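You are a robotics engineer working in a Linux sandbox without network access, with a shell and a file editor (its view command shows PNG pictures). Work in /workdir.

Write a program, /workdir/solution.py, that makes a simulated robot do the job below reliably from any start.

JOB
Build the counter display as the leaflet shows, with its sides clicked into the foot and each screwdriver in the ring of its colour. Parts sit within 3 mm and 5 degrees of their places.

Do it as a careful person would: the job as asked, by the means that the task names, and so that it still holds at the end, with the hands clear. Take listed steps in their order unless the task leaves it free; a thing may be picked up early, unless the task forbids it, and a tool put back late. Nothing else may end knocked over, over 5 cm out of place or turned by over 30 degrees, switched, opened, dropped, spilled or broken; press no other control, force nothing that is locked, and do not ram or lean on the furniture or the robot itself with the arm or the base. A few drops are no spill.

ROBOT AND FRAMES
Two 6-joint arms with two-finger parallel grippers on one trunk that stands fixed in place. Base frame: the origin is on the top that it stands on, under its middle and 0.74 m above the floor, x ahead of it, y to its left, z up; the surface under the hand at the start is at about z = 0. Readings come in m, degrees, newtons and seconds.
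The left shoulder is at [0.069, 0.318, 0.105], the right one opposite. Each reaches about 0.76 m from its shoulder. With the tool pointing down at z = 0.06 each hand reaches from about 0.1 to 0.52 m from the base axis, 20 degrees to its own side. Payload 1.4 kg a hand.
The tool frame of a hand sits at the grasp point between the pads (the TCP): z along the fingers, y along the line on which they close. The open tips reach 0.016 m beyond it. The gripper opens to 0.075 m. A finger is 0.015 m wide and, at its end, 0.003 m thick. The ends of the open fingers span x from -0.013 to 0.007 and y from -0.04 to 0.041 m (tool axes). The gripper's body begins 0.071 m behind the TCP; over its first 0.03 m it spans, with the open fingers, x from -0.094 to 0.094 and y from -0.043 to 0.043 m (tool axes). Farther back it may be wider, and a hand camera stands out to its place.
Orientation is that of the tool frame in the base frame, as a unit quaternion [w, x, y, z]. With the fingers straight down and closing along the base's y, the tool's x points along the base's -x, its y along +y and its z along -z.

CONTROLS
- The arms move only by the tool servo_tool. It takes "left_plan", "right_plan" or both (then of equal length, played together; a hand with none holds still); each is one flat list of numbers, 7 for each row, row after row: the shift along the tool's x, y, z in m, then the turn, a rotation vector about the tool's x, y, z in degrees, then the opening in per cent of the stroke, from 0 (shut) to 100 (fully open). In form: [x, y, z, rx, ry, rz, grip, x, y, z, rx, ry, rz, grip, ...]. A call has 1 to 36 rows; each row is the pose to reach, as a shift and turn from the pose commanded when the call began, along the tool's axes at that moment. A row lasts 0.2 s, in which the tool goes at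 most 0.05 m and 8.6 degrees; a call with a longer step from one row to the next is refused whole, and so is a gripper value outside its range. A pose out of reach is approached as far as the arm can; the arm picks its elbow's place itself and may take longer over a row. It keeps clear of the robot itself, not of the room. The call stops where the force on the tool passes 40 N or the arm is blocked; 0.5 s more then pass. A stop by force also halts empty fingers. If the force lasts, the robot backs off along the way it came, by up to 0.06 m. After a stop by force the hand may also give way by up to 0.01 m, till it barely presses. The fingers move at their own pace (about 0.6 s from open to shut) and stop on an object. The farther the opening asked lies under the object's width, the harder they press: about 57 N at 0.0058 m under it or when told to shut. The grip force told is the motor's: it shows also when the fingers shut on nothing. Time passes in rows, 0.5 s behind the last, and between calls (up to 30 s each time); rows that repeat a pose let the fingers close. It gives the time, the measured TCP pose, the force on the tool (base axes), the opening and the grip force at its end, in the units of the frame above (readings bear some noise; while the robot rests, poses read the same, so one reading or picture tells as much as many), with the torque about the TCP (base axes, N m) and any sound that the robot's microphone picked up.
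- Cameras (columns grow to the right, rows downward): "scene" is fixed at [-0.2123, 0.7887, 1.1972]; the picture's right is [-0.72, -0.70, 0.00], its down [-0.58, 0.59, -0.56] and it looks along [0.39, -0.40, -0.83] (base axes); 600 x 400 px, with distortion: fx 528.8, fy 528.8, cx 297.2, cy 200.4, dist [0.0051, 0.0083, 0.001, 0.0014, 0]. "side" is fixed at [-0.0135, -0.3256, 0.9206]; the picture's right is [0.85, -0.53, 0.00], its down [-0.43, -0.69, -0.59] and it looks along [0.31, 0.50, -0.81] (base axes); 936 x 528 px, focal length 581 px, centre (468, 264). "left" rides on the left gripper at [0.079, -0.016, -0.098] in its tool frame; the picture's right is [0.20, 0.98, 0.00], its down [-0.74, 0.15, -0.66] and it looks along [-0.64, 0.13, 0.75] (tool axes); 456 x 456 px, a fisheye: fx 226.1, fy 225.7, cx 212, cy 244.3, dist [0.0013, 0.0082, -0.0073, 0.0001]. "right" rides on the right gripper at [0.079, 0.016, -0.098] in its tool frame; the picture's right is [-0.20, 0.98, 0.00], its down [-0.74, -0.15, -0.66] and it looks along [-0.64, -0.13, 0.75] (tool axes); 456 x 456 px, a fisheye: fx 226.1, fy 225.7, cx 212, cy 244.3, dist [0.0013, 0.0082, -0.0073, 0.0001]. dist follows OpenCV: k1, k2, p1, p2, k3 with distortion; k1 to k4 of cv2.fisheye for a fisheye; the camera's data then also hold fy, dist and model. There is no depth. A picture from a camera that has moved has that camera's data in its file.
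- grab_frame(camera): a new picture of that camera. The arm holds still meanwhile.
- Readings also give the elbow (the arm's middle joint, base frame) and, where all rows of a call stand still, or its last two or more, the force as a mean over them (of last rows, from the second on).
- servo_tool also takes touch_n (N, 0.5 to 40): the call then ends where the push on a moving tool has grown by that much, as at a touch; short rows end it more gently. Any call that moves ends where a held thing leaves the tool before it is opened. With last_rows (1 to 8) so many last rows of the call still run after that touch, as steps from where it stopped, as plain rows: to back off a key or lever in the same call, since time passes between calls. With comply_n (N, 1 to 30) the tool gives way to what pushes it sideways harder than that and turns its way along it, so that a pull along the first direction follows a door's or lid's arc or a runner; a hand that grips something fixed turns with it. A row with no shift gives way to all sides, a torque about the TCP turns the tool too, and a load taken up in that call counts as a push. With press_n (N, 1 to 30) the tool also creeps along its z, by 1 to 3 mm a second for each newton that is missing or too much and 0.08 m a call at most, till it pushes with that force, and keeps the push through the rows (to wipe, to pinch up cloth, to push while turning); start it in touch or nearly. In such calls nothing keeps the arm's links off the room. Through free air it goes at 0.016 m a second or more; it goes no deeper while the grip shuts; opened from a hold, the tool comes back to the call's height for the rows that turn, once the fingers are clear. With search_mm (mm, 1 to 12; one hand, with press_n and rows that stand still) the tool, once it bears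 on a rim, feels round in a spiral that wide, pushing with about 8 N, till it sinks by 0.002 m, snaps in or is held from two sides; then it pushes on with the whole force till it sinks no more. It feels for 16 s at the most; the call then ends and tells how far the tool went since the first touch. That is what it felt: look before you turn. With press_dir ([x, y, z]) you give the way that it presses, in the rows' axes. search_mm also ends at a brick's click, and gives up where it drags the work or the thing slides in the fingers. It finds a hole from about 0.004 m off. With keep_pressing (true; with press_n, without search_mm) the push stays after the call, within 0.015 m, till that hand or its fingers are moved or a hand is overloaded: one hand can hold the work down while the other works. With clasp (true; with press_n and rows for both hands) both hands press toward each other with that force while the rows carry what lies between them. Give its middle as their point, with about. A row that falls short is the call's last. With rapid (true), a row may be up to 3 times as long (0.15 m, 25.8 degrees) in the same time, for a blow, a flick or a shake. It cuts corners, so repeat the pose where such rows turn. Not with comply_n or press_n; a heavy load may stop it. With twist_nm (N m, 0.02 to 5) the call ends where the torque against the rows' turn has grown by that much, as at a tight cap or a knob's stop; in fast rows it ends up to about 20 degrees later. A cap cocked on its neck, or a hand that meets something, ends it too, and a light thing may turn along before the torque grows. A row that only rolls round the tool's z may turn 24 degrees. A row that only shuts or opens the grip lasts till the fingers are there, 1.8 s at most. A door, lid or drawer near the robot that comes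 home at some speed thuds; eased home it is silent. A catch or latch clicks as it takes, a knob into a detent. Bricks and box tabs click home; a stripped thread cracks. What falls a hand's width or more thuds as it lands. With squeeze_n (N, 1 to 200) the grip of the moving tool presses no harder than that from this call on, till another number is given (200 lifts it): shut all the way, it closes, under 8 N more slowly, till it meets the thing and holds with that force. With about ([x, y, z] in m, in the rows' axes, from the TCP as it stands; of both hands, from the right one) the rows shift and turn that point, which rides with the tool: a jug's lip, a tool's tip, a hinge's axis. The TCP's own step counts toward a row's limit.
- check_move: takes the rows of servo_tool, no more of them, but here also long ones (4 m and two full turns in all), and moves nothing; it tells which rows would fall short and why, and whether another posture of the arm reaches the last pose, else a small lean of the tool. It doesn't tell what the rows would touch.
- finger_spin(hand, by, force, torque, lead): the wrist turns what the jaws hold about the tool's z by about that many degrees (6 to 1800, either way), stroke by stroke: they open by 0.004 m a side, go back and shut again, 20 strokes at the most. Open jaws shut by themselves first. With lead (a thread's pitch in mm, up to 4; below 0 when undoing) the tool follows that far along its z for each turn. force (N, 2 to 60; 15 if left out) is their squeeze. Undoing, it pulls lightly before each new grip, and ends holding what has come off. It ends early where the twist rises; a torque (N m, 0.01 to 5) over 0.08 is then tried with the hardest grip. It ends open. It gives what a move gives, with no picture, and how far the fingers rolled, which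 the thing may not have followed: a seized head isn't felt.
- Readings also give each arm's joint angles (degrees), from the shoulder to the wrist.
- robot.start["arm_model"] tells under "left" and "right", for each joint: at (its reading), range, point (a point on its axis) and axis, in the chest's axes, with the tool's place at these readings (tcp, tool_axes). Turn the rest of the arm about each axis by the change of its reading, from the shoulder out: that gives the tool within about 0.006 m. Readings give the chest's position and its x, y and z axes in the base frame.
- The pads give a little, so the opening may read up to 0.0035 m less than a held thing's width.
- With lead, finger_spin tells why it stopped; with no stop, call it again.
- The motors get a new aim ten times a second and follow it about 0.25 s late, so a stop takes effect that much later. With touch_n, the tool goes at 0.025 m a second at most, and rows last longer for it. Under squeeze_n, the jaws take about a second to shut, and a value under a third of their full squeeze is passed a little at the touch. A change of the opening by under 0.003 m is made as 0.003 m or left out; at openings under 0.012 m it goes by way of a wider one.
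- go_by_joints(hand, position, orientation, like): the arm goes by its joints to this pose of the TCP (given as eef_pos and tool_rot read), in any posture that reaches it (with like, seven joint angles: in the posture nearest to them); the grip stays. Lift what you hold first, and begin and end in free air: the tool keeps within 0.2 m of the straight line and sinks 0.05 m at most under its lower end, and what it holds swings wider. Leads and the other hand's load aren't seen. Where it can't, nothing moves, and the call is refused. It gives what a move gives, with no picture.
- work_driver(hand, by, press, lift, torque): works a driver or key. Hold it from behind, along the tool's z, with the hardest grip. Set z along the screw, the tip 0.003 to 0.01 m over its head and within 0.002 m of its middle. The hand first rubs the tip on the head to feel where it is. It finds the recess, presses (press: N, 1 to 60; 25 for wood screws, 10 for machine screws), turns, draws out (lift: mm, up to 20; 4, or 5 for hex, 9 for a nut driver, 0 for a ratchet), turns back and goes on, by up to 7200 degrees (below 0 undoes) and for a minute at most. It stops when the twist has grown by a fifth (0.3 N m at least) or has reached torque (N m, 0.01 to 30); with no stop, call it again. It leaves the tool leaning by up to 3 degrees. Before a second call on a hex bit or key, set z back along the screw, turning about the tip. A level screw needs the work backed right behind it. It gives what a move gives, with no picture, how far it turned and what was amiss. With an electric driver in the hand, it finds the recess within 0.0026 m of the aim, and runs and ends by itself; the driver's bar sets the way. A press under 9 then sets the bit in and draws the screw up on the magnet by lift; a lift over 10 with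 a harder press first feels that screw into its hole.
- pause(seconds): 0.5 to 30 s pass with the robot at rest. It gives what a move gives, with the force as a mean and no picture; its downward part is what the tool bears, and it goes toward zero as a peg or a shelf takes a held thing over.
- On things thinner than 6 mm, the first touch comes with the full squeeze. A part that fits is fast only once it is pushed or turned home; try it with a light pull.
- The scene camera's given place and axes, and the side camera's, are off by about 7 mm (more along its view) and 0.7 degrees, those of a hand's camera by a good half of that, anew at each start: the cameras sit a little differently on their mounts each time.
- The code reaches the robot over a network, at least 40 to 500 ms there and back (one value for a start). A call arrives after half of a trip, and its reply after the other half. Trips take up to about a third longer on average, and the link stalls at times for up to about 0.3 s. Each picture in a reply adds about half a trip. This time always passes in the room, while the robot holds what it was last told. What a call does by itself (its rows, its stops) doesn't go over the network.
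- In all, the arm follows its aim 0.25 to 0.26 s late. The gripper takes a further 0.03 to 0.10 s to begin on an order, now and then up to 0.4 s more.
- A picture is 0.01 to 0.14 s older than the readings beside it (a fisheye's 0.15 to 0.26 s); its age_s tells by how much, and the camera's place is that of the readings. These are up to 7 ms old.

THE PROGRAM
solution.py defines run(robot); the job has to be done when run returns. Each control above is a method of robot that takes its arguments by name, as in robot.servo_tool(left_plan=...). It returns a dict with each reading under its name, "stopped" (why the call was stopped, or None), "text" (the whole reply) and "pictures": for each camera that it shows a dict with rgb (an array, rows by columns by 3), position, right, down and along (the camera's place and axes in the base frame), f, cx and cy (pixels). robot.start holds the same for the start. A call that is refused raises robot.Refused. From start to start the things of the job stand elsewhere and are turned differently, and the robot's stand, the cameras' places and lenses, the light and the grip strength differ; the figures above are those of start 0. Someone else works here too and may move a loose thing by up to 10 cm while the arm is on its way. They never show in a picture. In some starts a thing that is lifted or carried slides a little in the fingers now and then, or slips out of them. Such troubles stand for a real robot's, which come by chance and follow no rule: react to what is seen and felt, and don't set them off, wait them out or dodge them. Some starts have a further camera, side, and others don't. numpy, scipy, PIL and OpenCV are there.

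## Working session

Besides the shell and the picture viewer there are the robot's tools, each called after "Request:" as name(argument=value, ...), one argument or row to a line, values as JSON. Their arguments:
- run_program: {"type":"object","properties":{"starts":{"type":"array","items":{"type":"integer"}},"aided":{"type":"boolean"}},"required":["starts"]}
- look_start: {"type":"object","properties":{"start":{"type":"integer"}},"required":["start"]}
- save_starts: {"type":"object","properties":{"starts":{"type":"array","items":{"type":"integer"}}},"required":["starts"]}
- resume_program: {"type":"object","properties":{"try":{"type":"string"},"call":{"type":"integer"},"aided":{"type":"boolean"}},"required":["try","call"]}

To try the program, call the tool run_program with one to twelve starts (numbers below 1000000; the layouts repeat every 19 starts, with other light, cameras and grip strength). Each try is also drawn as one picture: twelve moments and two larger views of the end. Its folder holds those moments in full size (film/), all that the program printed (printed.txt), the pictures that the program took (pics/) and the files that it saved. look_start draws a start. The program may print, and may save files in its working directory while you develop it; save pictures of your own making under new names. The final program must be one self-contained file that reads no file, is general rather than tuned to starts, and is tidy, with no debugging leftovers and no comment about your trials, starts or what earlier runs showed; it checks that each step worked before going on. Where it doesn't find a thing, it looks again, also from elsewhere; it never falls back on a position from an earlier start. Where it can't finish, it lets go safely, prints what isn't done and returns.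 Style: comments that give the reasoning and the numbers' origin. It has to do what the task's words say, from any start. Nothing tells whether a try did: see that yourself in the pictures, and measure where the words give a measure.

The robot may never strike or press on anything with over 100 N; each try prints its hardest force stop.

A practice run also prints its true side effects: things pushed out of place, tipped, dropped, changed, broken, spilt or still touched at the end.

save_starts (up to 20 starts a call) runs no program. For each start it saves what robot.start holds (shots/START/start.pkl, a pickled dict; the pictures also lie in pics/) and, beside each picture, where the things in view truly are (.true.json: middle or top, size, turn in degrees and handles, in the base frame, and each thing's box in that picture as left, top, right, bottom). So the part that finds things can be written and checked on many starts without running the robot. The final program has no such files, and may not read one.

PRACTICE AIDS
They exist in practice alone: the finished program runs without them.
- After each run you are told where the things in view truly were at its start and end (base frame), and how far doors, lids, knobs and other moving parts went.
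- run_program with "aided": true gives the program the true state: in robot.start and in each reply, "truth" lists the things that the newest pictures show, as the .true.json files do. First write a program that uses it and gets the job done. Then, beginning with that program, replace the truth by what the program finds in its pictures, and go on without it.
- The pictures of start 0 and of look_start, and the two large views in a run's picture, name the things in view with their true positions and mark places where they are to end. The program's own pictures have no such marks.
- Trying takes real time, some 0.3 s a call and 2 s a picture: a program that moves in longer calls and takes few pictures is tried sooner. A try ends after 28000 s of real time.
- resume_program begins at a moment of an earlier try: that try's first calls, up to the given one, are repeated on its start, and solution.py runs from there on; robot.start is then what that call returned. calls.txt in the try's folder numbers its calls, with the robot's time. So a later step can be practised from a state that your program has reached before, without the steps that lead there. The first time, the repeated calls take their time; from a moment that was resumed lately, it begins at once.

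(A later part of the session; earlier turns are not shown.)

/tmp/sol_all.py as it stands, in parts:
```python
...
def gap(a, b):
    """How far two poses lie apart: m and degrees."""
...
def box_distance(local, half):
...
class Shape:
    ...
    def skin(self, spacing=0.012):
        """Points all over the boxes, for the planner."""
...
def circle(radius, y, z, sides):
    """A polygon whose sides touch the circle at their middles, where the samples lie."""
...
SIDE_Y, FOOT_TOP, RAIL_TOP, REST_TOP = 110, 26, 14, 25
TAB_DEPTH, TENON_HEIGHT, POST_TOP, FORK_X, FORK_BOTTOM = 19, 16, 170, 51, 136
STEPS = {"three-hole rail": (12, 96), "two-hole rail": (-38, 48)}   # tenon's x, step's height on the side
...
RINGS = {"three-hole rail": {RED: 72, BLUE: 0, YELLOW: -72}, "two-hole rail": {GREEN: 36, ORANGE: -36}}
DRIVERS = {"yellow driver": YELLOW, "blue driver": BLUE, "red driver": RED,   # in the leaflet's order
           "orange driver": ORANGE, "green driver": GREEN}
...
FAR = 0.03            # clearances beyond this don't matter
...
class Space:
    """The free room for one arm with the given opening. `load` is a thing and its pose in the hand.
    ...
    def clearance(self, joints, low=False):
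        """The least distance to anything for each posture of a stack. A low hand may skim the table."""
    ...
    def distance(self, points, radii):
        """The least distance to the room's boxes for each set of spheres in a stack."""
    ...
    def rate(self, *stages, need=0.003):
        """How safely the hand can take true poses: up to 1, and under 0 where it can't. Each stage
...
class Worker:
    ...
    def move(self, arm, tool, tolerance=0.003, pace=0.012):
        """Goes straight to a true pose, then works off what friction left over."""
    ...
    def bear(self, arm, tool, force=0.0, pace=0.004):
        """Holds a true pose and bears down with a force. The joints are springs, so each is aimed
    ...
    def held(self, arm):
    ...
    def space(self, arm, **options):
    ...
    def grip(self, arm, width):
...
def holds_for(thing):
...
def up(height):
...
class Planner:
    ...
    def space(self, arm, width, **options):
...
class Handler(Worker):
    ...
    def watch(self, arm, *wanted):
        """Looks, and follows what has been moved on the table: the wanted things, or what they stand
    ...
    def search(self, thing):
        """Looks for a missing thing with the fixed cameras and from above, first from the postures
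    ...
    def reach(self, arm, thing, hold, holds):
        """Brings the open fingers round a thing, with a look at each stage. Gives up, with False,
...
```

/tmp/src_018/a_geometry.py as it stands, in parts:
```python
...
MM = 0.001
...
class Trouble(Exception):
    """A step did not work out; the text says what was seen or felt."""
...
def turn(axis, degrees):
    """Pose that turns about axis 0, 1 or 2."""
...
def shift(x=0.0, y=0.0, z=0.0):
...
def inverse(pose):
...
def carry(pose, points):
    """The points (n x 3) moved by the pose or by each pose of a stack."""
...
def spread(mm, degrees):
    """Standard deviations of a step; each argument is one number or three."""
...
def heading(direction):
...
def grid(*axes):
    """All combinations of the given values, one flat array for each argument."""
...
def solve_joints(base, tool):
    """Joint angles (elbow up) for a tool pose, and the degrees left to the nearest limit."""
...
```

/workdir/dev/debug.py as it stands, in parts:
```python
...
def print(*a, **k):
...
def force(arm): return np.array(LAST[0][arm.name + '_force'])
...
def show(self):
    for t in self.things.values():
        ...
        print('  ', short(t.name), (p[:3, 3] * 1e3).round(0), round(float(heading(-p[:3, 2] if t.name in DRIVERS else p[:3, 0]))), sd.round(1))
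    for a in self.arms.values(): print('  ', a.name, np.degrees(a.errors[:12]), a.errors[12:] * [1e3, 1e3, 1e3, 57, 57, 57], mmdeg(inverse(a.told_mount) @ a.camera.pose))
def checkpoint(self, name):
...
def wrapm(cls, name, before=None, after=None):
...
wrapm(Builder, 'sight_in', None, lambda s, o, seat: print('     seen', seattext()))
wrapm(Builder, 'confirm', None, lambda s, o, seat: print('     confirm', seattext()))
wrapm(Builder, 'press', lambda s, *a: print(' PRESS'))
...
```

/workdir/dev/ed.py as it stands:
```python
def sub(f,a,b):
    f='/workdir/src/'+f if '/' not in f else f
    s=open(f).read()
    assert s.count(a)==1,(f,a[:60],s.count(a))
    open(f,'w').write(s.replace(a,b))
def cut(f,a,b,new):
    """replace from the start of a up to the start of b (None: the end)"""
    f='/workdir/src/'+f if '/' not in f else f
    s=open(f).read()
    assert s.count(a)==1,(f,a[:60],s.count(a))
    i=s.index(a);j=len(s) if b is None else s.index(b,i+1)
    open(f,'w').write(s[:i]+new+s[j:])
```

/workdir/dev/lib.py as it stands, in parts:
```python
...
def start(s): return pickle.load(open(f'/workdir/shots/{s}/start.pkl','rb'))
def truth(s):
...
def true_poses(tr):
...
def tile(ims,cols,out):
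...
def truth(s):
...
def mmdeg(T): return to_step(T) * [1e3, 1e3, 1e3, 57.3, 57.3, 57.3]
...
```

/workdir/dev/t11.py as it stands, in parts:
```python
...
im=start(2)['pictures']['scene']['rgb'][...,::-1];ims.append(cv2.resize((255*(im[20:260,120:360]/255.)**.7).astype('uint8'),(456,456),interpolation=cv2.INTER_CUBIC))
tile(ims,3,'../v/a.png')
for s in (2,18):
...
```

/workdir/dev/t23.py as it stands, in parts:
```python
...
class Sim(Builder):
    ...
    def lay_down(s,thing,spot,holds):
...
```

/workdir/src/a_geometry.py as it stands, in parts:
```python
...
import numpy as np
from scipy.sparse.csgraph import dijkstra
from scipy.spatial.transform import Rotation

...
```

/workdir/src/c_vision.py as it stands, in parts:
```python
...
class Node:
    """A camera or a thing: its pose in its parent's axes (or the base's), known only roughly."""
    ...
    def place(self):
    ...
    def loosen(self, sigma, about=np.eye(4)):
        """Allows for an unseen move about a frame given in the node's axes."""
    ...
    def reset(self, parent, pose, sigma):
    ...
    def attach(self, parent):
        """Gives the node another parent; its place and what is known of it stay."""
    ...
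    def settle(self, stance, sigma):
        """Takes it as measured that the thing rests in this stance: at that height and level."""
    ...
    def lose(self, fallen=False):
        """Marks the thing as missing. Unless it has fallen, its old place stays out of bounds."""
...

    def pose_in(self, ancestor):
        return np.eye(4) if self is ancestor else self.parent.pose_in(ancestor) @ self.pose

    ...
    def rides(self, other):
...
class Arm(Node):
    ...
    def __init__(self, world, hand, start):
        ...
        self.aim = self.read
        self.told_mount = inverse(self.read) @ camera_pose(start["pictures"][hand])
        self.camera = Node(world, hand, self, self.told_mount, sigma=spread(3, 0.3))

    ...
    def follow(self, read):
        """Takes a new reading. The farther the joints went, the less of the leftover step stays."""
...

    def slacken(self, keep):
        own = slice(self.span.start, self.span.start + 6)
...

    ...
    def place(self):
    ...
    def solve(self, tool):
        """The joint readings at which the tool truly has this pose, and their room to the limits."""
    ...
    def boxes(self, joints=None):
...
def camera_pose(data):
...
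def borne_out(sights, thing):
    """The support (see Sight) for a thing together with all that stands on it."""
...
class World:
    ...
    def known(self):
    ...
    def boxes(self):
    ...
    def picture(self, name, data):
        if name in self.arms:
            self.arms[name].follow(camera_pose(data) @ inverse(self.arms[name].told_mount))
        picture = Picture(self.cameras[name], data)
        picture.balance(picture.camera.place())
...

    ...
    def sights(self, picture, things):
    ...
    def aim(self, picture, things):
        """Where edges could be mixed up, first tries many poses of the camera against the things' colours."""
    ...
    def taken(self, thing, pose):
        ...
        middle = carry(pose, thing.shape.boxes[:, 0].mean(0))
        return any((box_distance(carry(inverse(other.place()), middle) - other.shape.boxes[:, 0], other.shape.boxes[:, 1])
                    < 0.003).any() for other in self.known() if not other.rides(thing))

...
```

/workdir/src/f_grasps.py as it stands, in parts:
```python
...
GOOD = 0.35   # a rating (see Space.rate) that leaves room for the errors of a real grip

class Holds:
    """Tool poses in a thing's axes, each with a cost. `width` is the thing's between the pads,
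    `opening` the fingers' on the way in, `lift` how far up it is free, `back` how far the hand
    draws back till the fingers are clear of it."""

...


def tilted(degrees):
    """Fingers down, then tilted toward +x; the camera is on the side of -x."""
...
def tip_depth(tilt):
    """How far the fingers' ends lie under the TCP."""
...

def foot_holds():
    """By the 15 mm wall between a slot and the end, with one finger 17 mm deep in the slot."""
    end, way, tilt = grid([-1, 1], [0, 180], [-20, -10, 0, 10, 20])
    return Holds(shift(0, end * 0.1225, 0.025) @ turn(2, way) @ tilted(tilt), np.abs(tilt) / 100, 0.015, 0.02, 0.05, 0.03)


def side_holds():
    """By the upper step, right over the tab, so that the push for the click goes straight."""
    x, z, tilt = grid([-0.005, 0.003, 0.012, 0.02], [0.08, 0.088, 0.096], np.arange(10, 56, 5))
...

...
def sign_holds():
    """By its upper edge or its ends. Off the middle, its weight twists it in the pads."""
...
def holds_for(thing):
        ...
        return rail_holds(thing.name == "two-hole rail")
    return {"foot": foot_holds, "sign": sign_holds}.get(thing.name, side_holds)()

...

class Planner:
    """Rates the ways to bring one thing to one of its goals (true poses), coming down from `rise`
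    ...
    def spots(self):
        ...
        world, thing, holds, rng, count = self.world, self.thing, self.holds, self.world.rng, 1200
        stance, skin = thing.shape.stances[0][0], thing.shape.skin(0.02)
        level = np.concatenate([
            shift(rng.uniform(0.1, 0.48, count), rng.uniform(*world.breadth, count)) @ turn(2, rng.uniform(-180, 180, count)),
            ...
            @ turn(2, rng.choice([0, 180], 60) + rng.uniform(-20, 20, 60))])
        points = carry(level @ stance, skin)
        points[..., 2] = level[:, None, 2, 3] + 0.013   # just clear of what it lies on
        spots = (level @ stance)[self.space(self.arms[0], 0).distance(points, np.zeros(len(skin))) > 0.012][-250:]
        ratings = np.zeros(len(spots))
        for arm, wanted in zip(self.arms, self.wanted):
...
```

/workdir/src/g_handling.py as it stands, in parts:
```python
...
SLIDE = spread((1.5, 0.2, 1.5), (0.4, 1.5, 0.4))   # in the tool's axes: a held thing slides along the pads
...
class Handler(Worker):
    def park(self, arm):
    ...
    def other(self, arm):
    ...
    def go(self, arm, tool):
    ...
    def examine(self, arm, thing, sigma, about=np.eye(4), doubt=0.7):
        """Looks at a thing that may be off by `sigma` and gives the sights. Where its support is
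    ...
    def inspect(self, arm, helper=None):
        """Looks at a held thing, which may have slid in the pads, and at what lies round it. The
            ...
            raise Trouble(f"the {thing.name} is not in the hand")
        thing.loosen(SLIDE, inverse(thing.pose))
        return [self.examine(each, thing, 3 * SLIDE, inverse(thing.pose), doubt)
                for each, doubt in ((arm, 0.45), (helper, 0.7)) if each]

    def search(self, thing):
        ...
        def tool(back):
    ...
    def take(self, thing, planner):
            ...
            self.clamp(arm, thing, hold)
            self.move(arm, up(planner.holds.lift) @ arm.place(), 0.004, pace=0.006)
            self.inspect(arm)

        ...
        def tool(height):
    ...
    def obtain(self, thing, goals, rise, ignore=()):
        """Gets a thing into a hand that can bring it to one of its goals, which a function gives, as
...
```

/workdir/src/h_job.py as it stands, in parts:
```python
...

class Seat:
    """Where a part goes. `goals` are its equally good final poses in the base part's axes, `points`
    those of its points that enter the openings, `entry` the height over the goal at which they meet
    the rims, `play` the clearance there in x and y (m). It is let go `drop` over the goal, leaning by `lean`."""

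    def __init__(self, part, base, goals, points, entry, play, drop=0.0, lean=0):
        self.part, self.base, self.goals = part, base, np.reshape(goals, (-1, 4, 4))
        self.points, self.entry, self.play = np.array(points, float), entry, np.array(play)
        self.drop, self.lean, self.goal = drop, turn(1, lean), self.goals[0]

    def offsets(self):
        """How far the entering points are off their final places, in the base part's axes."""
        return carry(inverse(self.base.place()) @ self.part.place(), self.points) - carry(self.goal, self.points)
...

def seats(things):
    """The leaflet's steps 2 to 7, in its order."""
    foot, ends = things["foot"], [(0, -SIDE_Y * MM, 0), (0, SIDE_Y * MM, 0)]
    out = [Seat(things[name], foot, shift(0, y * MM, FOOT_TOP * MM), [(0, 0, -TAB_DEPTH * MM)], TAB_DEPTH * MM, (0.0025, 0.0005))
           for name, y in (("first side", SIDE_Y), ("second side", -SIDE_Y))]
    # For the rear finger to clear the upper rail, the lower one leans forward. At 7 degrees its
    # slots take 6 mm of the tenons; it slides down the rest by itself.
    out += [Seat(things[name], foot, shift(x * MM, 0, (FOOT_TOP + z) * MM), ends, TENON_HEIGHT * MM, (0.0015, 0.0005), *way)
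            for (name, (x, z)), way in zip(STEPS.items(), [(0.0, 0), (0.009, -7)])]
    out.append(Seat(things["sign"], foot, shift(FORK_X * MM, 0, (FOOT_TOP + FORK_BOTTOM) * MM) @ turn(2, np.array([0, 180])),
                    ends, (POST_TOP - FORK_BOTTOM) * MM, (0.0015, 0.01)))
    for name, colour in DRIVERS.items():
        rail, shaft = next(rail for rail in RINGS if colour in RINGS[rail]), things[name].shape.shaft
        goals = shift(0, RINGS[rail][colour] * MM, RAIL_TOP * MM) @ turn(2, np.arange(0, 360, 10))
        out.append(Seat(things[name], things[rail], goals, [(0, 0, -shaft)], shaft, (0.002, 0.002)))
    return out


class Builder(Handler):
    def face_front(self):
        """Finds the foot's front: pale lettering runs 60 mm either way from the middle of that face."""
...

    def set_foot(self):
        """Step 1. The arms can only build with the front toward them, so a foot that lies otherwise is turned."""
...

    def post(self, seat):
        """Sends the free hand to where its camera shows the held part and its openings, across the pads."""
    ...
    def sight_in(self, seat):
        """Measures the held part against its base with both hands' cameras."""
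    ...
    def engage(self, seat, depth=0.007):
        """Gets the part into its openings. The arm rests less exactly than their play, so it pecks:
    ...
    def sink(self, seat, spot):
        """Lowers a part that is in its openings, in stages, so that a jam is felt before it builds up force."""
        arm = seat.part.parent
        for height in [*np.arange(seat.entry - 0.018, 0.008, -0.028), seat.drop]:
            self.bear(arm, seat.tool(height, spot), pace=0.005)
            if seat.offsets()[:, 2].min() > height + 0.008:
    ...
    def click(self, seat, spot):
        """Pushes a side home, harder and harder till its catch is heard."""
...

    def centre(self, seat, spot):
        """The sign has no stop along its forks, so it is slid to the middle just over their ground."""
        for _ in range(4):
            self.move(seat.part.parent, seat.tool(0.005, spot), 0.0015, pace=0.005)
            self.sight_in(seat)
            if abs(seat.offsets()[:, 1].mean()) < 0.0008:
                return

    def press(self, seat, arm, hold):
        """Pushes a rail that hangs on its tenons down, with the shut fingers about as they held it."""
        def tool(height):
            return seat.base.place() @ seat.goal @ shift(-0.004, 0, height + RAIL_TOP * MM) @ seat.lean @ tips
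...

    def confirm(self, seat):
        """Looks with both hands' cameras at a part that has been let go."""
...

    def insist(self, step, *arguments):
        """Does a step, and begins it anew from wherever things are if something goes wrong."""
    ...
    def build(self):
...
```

```bash
cd /workdir/dev; cp -r ../src /tmp/src_020; cat > e1.py <<'E'
from ed import *
# replies only
sub('a_geometry.py','from scipy.sparse.csgraph import dijkstra\n','')
sub('c_vision.py','''        if name in self.arms:
            self.arms[name].follow(camera_pose(data) @ inverse(self.arms[name].told_mount))
''','')
cut('c_vision.py','''        self.told_mount = inverse(self.read)''','''    def slacken(self, keep):''','''        # Only the mount is taken from a picture's data: its place and the tool's reading are about
        # 1 mm apart, so mixing the two would spoil every aim.
        self.camera = Node(world, hand, self, inverse(self.read) @ camera_pose(start["pictures"][hand]), sigma=spread(3, 0.3))

    def note(self, reply):
        """Takes a new reading. The farther the joints went, the less of the leftover step stays."""
        w, x, y, z = reply[self.name + "_tool_rot"]
        self.read, self.width = shift(*reply[self.name + "_eef_pos"]), reply[self.name + "_width"]
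        self.read[:3, :3] = Rotation.from_quat([x, y, z, w]).as_matrix()
        joints = solve_joints(self.base, self.read)[0]
        if self.read_joints is not None:
            self.slacken(np.exp(-np.linalg.norm(joints - self.read_joints) / 40))
        self.read_joints = joints

''')
sub('/workdir/dev/debug.py',", mmdeg(inverse(a.told_mount) @ a.camera.pose))",")")
sub('g_handling.py','''        thing.loosen(SLIDE, inverse(thing.pose))
        return [self.examine(each, thing, 3 * SLIDE, inverse(thing.pose), doubt)
                for each, doubt in ((arm, 0.45), (helper, 0.7)) if each]
''','''        sights = []
        for each, doubt in ((arm, 0.45), (helper, 0.7))[:2 if helper else 1]:
            thing.loosen(SLIDE, inverse(thing.pose))
            sights.append(self.examine(each, thing, 3 * SLIDE, inverse(thing.pose), doubt))
        return sights
''')
sub('g_handling.py','''@ arm.place(), 0.004, pace=0.006)
            self.inspect(arm)''','''@ arm.place(), 0.006, pace=0.006)
            self.inspect(arm)''')
cut('h_job.py','class Seat:','    def offsets(self):','''class Seat:
    """Where a part goes. `goals` are its equally good final poses in the base part's axes, `points`
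    those of its points that enter the openings, `entry` the height over the goal at which they meet
    the rims, `play` the clearance there in x and y (m), and `loose` how far off it may come to rest
    once it is in. It is let go `drop` over the goal, leaning by `lean`."""

    def __init__(self, part, base, goals, points, entry, play, loose, drop=0.0, lean=0):
        self.part, self.base, self.goals = part, base, np.reshape(goals, (-1, 4, 4))
        self.points, self.entry, self.play, self.loose = np.array(points, float), entry, np.array(play), loose
        self.drop, self.lean, self.goal = drop, turn(1, lean), self.goals[0]

''')
cut('h_job.py','def seats(things):','class Builder','''def seats(things):
    """The leaflet's steps 2 to 7, in its order."""
    foot, ends = things["foot"], [(0, -SIDE_Y * MM, 0), (0, SIDE_Y * MM, 0)]
    out = [Seat(things[name], foot, shift(0, y * MM, FOOT_TOP * MM), [(0, 0, -TAB_DEPTH * MM)], TAB_DEPTH * MM,
                (0.0025, 0.0005), spread(1, 1)) for name, y in (("first side", SIDE_Y), ("second side", -SIDE_Y))]
    # For the rear finger to clear the upper rail, the lower one leans forward. At 5 degrees its
    # slots take 6 mm of the tenons; it slides down the rest by itself.
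    out += [Seat(things[name], foot, shift(x * MM, 0, (FOOT_TOP + z) * MM), ends, TENON_HEIGHT * MM,
                 (0.0015, 0.0005), spread((0.4, 0.4, 4), (1.5, 1, 0.1)), *way)
            for (name, (x, z)), way in zip(STEPS.items(), [(0.0, 0), (0.009, -5)])]
    out.append(Seat(things["sign"], foot, shift(FORK_X * MM, 0, (FOOT_TOP + FORK_BOTTOM) * MM) @ turn(2, np.array([0, 180])),
                    ends, (POST_TOP - FORK_BOTTOM) * MM, (0.0015, 0.01), spread((0.3, 4, 0.3), (0.1, 1, 0.1))))
    for name, colour in DRIVERS.items():
        rail, shaft = next(rail for rail in RINGS if colour in RINGS[rail]), things[name].shape.shaft
        goals = shift(0, RINGS[rail][colour] * MM, RAIL_TOP * MM) @ turn(2, np.arange(0, 360, 10))
        out.append(Seat(things[name], things[rail], goals, [(0, 0, -shaft)], shaft, (0.002, 0.002), spread(1, (2, 2, 8))))
    return out


''')
cut('h_job.py','    def centre(self, seat, spot):','    def press(','''    def centre(self, seat, spot):
        """The sign has no stop along its forks, so it is set down anew till it is seen in the middle."""
        arm = seat.part.parent
        for _ in range(6):
            self.sight_in(seat)
            if abs(seat.offsets()[:, 1].mean()) < 0.0008:
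                return
            self.move(arm, seat.tool(0.008, spot), 0.001, pace=0.005)
            self.bear(arm, seat.tool(0, spot), WEIGHT)

''')
cut('h_job.py','    def confirm(self, seat):','    def insist(','''    def confirm(self, seat, arm):
        """Looks at a part that this hand has let go; the other hand has the better view."""
        part = seat.part
        part.reset(seat.base, seat.goal, seat.loose)
        if not any(borne_out(self.examine(each, part, spread((3, 3, 7), 3)), part) > 0.45 for each in (self.other(arm), arm)):
            part.lose(fallen=True)
            raise Trouble(f"the {part.name} is not in its place")

    def hover(self, seat, height):
        """Brings the part over its place. A long move ends up to 20 mm off, so it ends higher if it can."""
        arm, heights = seat.part.parent, height + np.array([0.025, 0.012, 0])
        joints, room = arm.solve(seat.tool(heights))
        free = (room > 3) & (self.space(arm).clearance(joints) > 0.008)
        self.go(arm, seat.tool(heights[np.r_[free[:-1], True].argmax()]))
        self.move(arm, seat.tool(height), 0.005)

    def install(self, seat):
        part, holds, rise = seat.part, holds_for(seat.part), seat.entry + 0.015
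        upper = [self.things["three-hole rail"]] if seat.drop else []
        seat.goal = seat.goals[self.obtain(part, lambda: seat.base.place() @ up(seat.drop) @ seat.goals @ seat.lean,
                                           rise - seat.drop, upper)]
        arm, self.sounds = part.parent, ""
        self.park(self.other(arm))
        self.hover(seat, rise + 0.003)
        self.post(seat)
        self.sight_in(seat)
        spot = self.engage(seat)
        self.sink(seat, spot)
        if part.name == "sign":
            self.centre(seat, spot)
        if "side" in part.name:
            self.click(seat, spot)
        hold = inverse(part.pose)
        self.grip(arm, arm.width + (0.005 if seat.drop else 0.014))
        part.reset(seat.base, seat.goal, seat.loose)
        self.move(arm, arm.place() @ shift(z=-holds.back), 0.005, pace=0.008)
        self.confirm(seat, arm)
        if part.name in RINGS and seat.offsets()[:, 2].max() > 0.002:
            self.press(seat, arm, hold)
            self.confirm(seat, arm)
        # A clicked side or a hanging driver can't be partly in place.
        if part.name in (*RINGS, "sign") and np.abs(seat.offsets()).max() > 0.0022:
            raise Trouble(f"the {part.name} sits {np.abs(seat.offsets()).max() / MM:.1f} mm off its place")
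        if part.name not in DRIVERS:   # its fit holds it more exactly than a picture tells
            along = seat.offsets()[:, 1].mean() * (part.name == "sign")
            part.reset(seat.base, shift(y=along) @ seat.goal, spread(0.2, 0.1))

''')
sub('h_job.py','''        for height in [*np.arange(seat.entry - 0.018, 0.008, -0.028), seat.drop]:
            self.bear(arm, seat.tool(height, spot), pace=0.005)''','''        for height in [*np.arange(seat.entry - 0.018, 0.008, -0.028), seat.drop]:
            self.bear(arm, seat.tool(height, spot), WEIGHT * (height == 0), pace=0.005)''')
sub('h_job.py','class Seat:','''WEIGHT = 1.2   # N, about each part's; so much is handed to its seat before the fingers open


class Seat:''')
sub('/workdir/dev/debug.py',"lambda s, o, seat: print('     confirm'","lambda s, o, seat, *a: print('     confirm'")
E
python3 e1.py && cat > t35.py <<'E'
exec(open('lib.py').read())
ims=[]
for s in (2,18):
    P=true_poses(truth(s));w=World(start(s));im=np.full((800,900,3),255,'uint8')
    def px(p): return np.c_[450-(p[:,1]-P['foot'][1,3])*1000,750-p[:,0]*1000].astype(np.int32)
    for n,p in P.items():
        for m,h in w.things[n].shape.boxes:
            c=carry(p,m+h*np.stack(grid([-1,1],[-1,1],[-1,1]),-1));cv2.polylines(im,[cv2.convexHull(px(c))],True,(0,0,0),1)
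        cv2.putText(im,n,tuple(px(p[None,:3,3])[0].tolist()),0,.4,(0,0,200))
    for y in (-.3,.3): cv2.circle(im,tuple(px(np.array([[.06,y]]))[0].tolist()),45,(200,0,0))
    for x in np.arange(0,.7,.1): cv2.putText(im,f'{x:.1f}',(5,int(750-x*1000)),0,.5,(0,0,0))
    for t in truth(s):
        if 'display' not in t['name'] or 'leaflet' in t['name']: cv2.putText(im,'+'+t['name'][:12],tuple(px(np.array([t['centre']]))[0].tolist()),0,.35,(0,120,0))
    print(s,{n:(p[:2,3].round(3).tolist(),round(heading(p[:3,0]))) for n,p in P.items()})
    ims.append(im[80:])
tile(ims,2,'../v/a.png')
E
python3 t35.py
```

```text
2 {'foot': ([0.279, 0.293], 95), 'sign': ([0.341, 0.0], 94), 'green driver': ([0.23, 0.548], -107), 'orange driver': ([0.229, 0.681], -97), 'two-hole rail': ([0.133, 0.521], 170), 'red driver': ([0.395, 0.625], -4), 'blue driver': ([0.368, 0.684], 1), 'yellow driver': ([0.38, 0.56], 1), 'three-hole rail': ([0.463, 0.376], -2), 'first side': ([0.292, 0.138], 4), 'second side': ([0.296, 0.068], 4)}
18 {'foot': ([0.345, -0.036], -179), 'sign': ([0.356, -0.389], 89), 'green driver': ([0.135, 0.136], -107), 'orange driver': ([0.157, 0.278], -68), 'two-hole rail': ([0.144, -0.062], 162), 'red driver': ([0.374, 0.214], 7), 'blue driver': ([0.411, 0.297], 16), 'yellow driver': ([0.366, 0.147], 3), 'three-hole rail': ([0.476, -0.019], 6), 'rest': ([0.357, -0.319], -1), 'first side': ([0.318, -0.248], -1), 'second side': ([0.317, -0.318], -1)}
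```

View /workdir/v/a.png

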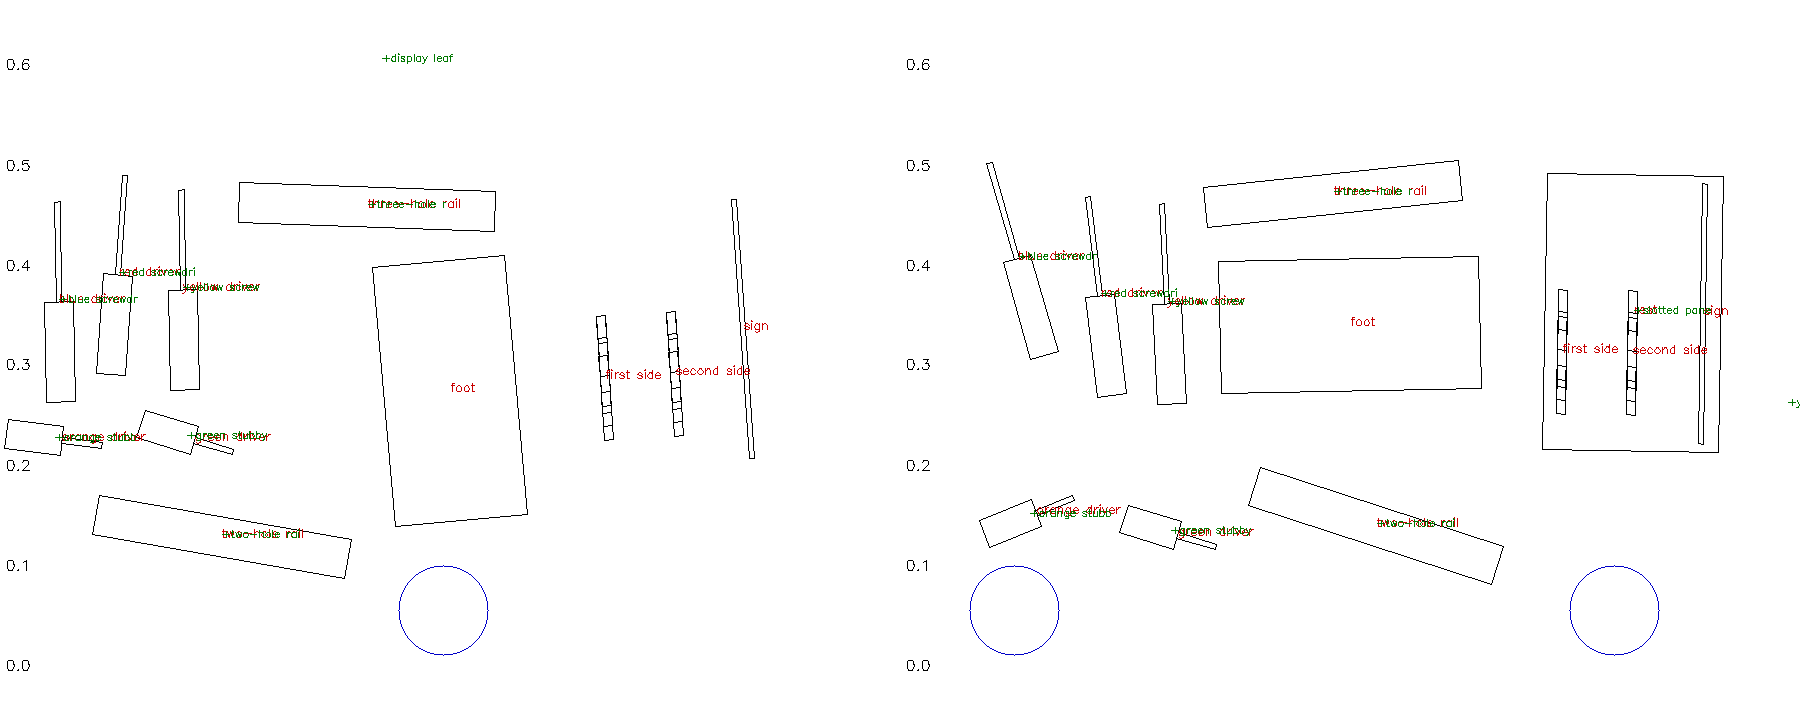

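```bash
cd /workdir/dev; cat > e2.py <<'E'
from ed import *
sub('c_vision.py','''    def pose_in(self, ancestor):''','''    def distance(self, points):
        """How far each point lies from the thing's boxes."""
        local = carry(inverse(self.place()), points)[..., None, :] - self.shape.boxes[:, 0]
        return box_distance(local, self.shape.boxes[:, 1]).min(-1)

    def pose_in(self, ancestor):''')
sub('c_vision.py','''        return any((box_distance(carry(inverse(other.place()), middle) - other.shape.boxes[:, 0], other.shape.boxes[:, 1])
                    < 0.003).any() for other in self.known() if not other.rides(thing))''','''        return any(other.distance(middle) < 0.003 for other in self.known() if not other.rides(thing))''')
cut('f_grasps.py','def foot_holds():','def side_holds','''def foot_holds():
    """By the 15 mm wall between a slot and the end. 11 mm deep, the finger in the slot is 6 mm thick."""
    end, way, tilt = grid([-1, 1], [0, 180], [-30, -15, 0, 15, 30])
    poses = shift(0, end * 0.1225, 0.015 + tip_depth(tilt)) @ turn(2, way) @ tilted(tilt)
    return Holds(poses, np.abs(tilt) / 100, 0.015, 0.021, 0.0, 0.03)


''')
sub('f_grasps.py','''    return {"foot": foot_holds, "sign": sign_holds}.get(thing.name, side_holds)()''','''    return sign_holds() if thing.name == "sign" else side_holds()''')
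sub('f_grasps.py','''        stance, skin = thing.shape.stances[0][0], thing.shape.skin(0.02)
        level =''','''        level =''')
sub('f_grasps.py','''        points = carry(level @ stance, skin)
        points[..., 2] = level[:, None, 2, 3] + 0.013   # just clear of what it lies on
        spots = (level @ stance)[self.space(self.arms[0], 0).distance(points, np.zeros(len(skin))) > 0.012][-250:]
''','''        spots = (level @ thing.shape.stances[0][0])[floor_room(world, footprint(thing, level), [thing]) > 0.012][-250:]
''')
sub('f_grasps.py','''class Planner:''','''def footprint(thing, levels):
    """Points round a thing that lies on each of these level poses, just clear of what it lies on."""
    outline = np.unique(carry(thing.shape.stances[0][0], thing.shape.skin(0.02))[:, :2].round(4), axis=0)
    return carry(levels, np.c_[outline, np.full(len(outline), 0.013)])


def floor_room(world, points, ignore):
    """The room round each set of points in a stack, the arms left aside."""
    return Space(world, world.arms["left"], 0, ignore=ignore, others=False).distance(points, np.zeros(points.shape[1]))


def turning_way(world):
    """A way for the foot to slide till it faces the robot: to a pivot, round it, and on to where the
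    arms can build. Gives its poses, and the loose parts that lie in that way."""
    foot, rng, count = world.things["foot"], world.rng, 1500
    loose = [thing for thing in world.known() if thing.name in (*RINGS, *DRIVERS)]
    here = np.tile([*foot.place()[:2, 3], heading(foot.place()[:3, 0])], (count, 1))
    pivot = here + rng.normal(size=(count, 3)) * [0.04, 0.04, 0]
    end = pivot * [0, 1, 0] + [BUILD_X, 0, 0] + rng.normal(size=(count, 3)) * [0.02, 0.02, 4]
    if abs(here[0, 2]) > 150:   # either way round will do
        end[::2, 2] += 360 * np.sign(here[0, 2])
    corners = [here, pivot, np.c_[pivot[:, :2], end[:, 2]], end]
    rows = np.concatenate([np.linspace(a, b, steps + 1, axis=1)[:, 1:] for a, b, steps in
                           zip(corners, corners[1:], (3, int(abs(here[0, 2]) / 10) + 1, 3))], 1)
    ways = shift(rows[..., 0], rows[..., 1]) @ turn(2, rows[..., 2])
    points = footprint(foot, ways).reshape(count, -1, 3)
    room = floor_room(world, points, [foot, *loose])
    gaps = np.array([thing.distance(points).min(1) for thing in loose])
    blocking = gaps < 0.004
    length = sum(np.linalg.norm((b - a)[:, :2], axis=1) for a, b in zip(corners, corners[1:]))
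    # A part that has to be laid aside counts as much as 25 mm of room.
    scores = (np.minimum(room, np.where(blocking, FAR, gaps).min(0)) + room - 0.025 * blocking.sum(0)
              - 0.05 * length - 0.2 * np.abs(end[:, 0] - BUILD_X))
    best = np.where(room > 0.004, scores, -np.inf).argmax()
    if room[best] <= 0.004:
        raise Trouble("there is no room to turn the foot")
    return np.concatenate([[foot.place()], ways[best]]), [thing for thing, blocks in zip(loose, blocking[:, best]) if blocks]


class Planner:''')
sub('f_grasps.py','''

class Holds:''','''BUILD_X = 0.32   # the foot's x at which the arms reach all of the display best


class Holds:''')
cut('h_job.py','    def set_foot(self):','    def post(','''    def lay_aside(self, thing, way):
        """Moves a loose part out of the foot's way, no farther than needed."""
        world, holds, stance = self.world, holds_for(thing), thing.shape.stances[0][0]
        steps = world.rng.normal(size=(4000, 3)) * [0.08, 0.08, 25]
        steps = steps[np.argsort(np.linalg.norm(steps * [1, 1, 0.002], axis=1))]
        place = thing.place() @ inverse(stance)
        levels = shift(*(place[:2, 3] + steps[:, :2]).T) @ turn(2, heading(place[:3, 0]) + steps[:, 2])
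        points = footprint(thing, levels)
        free = floor_room(world, points, [thing]) > 0.015
        for pose in way:
            free &= self.things["foot"].distance(carry(way[0] @ inverse(pose), points)).min(1) > 0.02
        spots = (levels @ stance)[free][:20]
        if not len(spots):
            raise Trouble(f"no place to lay the {thing.name} aside")
        self.lay_down(thing, spots[self.obtain(thing, lambda: spots, holds.lift)], holds)

    def slide(self, way):
        """Pinches the foot and slides it along a way, as far as one hold serves and the foot follows."""
        foot, holds, arms = self.things["foot"], foot_holds(), list(self.arms.values())
        tools = (way @ holds.poses[:, None]).reshape(-1, 4, 4)
        ratings = np.array([Space(self.world, arm, holds.opening, ignore=[foot], others=False).rate(
            tools, tools @ shift(z=-holds.back)).reshape(-1, len(way)) for arm in arms])
        counts = np.logical_and.accumulate(ratings > GOOD, -1).sum(-1)
        k, j = np.unravel_index((counts - 20 * holds.costs + ratings.mean(-1) - 99 * (counts < 3)).argmax(), counts.shape)
        arm, hold = arms[k], holds.poses[j]
        if counts[k, j] < 3:
            raise Trouble("no hand can slide the foot")
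        self.park(self.other(arm))
        if not self.reach(arm, foot, hold, holds):
            return
        self.grip(arm, 0)
        for poses in np.array_split(way[1:counts[k, j]], counts[k, j] // 3):
            if abs(arm.width - holds.width) > 0.005:
                break
            foot.attach(arm)
            try:
                for pose in poses:
                    self.bear(arm, pose @ hold, pace=0.006)
            finally:
                foot.loosen(spread(2, 3), hold)
                foot.settle(*foot.shape.stances[0])
            self.examine(arm, foot, spread((4, 4, 0), (0, 0, 5)), hold)
            moved, turned = gap(foot.place(), poses[-1])
            if moved > 0.02 or turned > 12:
                break
        self.bear(arm, arm.place())   # the arm gives up its pull before the fingers open
        self.grip(arm, holds.opening)
        self.move(arm, arm.place() @ shift(z=-holds.back - 0.03), 0.005, pace=0.008)
        self.watch(arm, foot)

    def set_foot(self):
        """Step 1. The arms can only build with the front toward them, so a foot that lies otherwise is turned."""
        foot = self.things["foot"]
        for attempt in range(12):
            if foot.lost is not None:
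                self.search(foot)
            place = foot.place()
            if abs(heading(place[:3, 0])) < (15 if attempt else 25) and abs(place[0, 3] - BUILD_X) < (0.045 if attempt else 0.07):
                return
            way, blocking = turning_way(self.world)
            blocking = [self.held(arm) for arm in self.arms.values() if self.held(arm)] + blocking
            if blocking:
                self.lay_aside(blocking[0], way)
            else:
                self.slide(way)
        raise Trouble("the foot would not turn")

''')
open('/workdir/dev/debug.py','a').write('''wrapm(Builder, 'slide', lambda s, way: print(' SLIDE', [(*(p[:2,3]*1e3).round().tolist(), round(heading(p[:3,0]))) for p in way[[0,3,-4,-1]]]), lambda s, o, way: print(' SLID', s.things['foot'].place()[:2,3]*1e3, heading(s.things['foot'].place()[:3,0])))
wrapm(Handler, 'examine', None, lambda s, o, arm, t, *a: t.name == 'foot' and print('     foot', t.place()[:2,3]*1e3, heading(t.place()[:3,0]).round(1), 'w', arm.width, 'hand', mmdeg(inverse(t.place() @ a[1]) @ arm.place()).round(1), 'F', force(arm)))
wrapm(Builder, 'set_foot', None, lambda s, o: checkpoint(s, 'foot'))
''')
E
python3 e2.py; sed -n 1,40p t23.py
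```

```text
from t9 import *
class Sim(Builder):
    """moves without a robot: checks routes and views"""
    def travel(s,arm,joints):
        t0=time.time();way=s.space(arm).route(arm.read_joints,joints);s.tr=max(s.tr,time.time()-t0)
        arm.follow(link_poses(arm.base,joints)[-1]);arm.aim=arm.read
    def jump(s,arm,tool): arm.follow(link_poses(arm.base,s.posture(arm,tool))[-1])
    def take(s,thing,planner):
        arm,hold=planner.pick();s.park(s.other(arm));arm.width=planner.holds.opening
        s.go(arm,thing.place()@hold@shift(z=-planner.holds.back));s.jump(arm,up(planner.holds.lift)@thing.place()@hold)
        thing.reset(arm,inverse(hold),spread(.1,.1));arm.width=planner.holds.width;s.out+=arm.name[0]+('~' if thing.name in DRIVERS and abs(hold[0,1])>.1 else '')
    def hand_over(s,thing,planner):
        g=thing.parent;t=s.other(g);q,hold=planner.meeting(g,t);s.park(t);s.travel(g,q);t.width=.032
        s.go(t,thing.place()@hold@shift(z=-.06));s.jump(t,thing.place()@hold);thing.reset(t,inverse(hold),spread(.1,.1));t.width=.005;g.width=.032
        s.jump(g,g.place()@shift(z=-.08));s.park(g);s.out+='>'+t.name[0]
    def lay_down(s,thing,spot,holds):
        arm=thing.parent;tool=spot@inverse(thing.pose);s.go(arm,up(holds.lift)@tool);thing.reset(None,spot,spread(.1,.1));arm.width=holds.opening;s.jump(arm,tool@shift(z=-holds.back));s.out+='_'
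    def install(s,seat):
        part,holds,rise=seat.part,holds_for(seat.part),seat.entry+.015;s.out+=' '+part.name[:3]+':'
        upper=[s.things['three-hole rail']] if seat.drop else []
        try:
            G=seat.base.place()@up(seat.drop)@seat.goals@seat.lean
            seat.goal=seat.goals[s.obtain(part,lambda:G,rise-seat.drop,upper)];arm=part.parent;h=s.other(arm)
            s.out+='%.1f'%Planner(s.world,part,G,rise-seat.drop,upper).places(arm,inverse(part.pose)[None]).max()
            s.park(h);s.go(arm,seat.tool(rise+.005));s.post(seat)
            eye=h.camera.place()[:3,3];rim=carry(seat.base.place()@up(seat.entry)@seat.goal,seat.points).mean(0);d=eye-rim
            s.out+='(%d,a%d,e%d)'%(np.linalg.norm(d)*100,np.degrees(np.arccos(abs(unit(d*[1,1,0])@unit(arm.place()[:3,1]*[1,1,0])))),np.degrees(np.arcsin(unit(d)[2])))
            s.jump(arm,seat.tool(seat.drop)@shift(z=-holds.back));arm.width+=.014
        except Trouble as e:
            s.out+='FAIL(%s)'%e
            for k,a in s.arms.items(): a.follow(link_poses(a.base,PARK[k])[-1])
        part.reset(seat.base,seat.goal,spread(.1,.1))
def sim(s,jitter=0):
    w=truth_world(s);w.__class__=Sim;w.out='';w.tr=0;t0=time.time()
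    for seat in seats(w.things): w.install(seat)
    print(s,w.out,'route %.0fs all %.0fs'%(w.tr,time.time()-t0),flush=True)
if __name__=='__main__':
    for s in map(int,sys.argv[1:]): sim(s)
```

```bash
cd /workdir; ls; ls dev src; wc -l src/*; cat dev/build.sh
```

```text
dev
pics
runs
shots
solution.py
src
start0
v
dev:
base0.py
build.sh
col.py
debug.py
e1.py
e2.py
e3.py
ed.py
fing.py
k0.py
lg.sh
lib.py
m1.py
m2.py
m3.py
m4.py
m5.py
m6.py
m7.py
m8.py
plot.py
sheet.py
t1.py
t10.py
t11.py
t12.py
t13.py
t14.py
t15.py
t16.py
t17.py
t18.py
t2.py
t20.py
t21.py
t22.py
t23.py
t24.py
t3.py
t30.py
t31.py
t32.py
t33.py
t34.py
t35.py
t4.py
t5.py
t6.py
t7.py
t8.py
t9.py
tl.py
vis0.py
x0.py
x1.py
x2.py
x3.py
x30.py
x4.py

src:
a_geometry.py
b_shapes.py
c_vision.py
d_planner.py
e_robot.py
f_grasps.py
g_handling.py
h_job.py
   178 src/a_geometry.py
   271 src/b_shapes.py
   635 src/c_vision.py
   131 src/d_planner.py
   182 src/e_robot.py
   287 src/f_grasps.py
   187 src/g_handling.py
   299 src/h_job.py
  2170 total
#!/bin/bash
# usage: build.sh [main.py]  -> solution.py with debug hooks; no argument: final
cd /workdir
python3 - "$@" <<'P'
import glob,sys
s='\n\n'.join(open(f).read() for f in sorted(glob.glob('src/*.py')))
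if len(sys.argv)>1: s+=open('dev/debug.py').read()+'\n'+open(sys.argv[1]).read()
exec(compile(s,'solution.py','exec'),{});open('solution.py','w').write(s)
P
```

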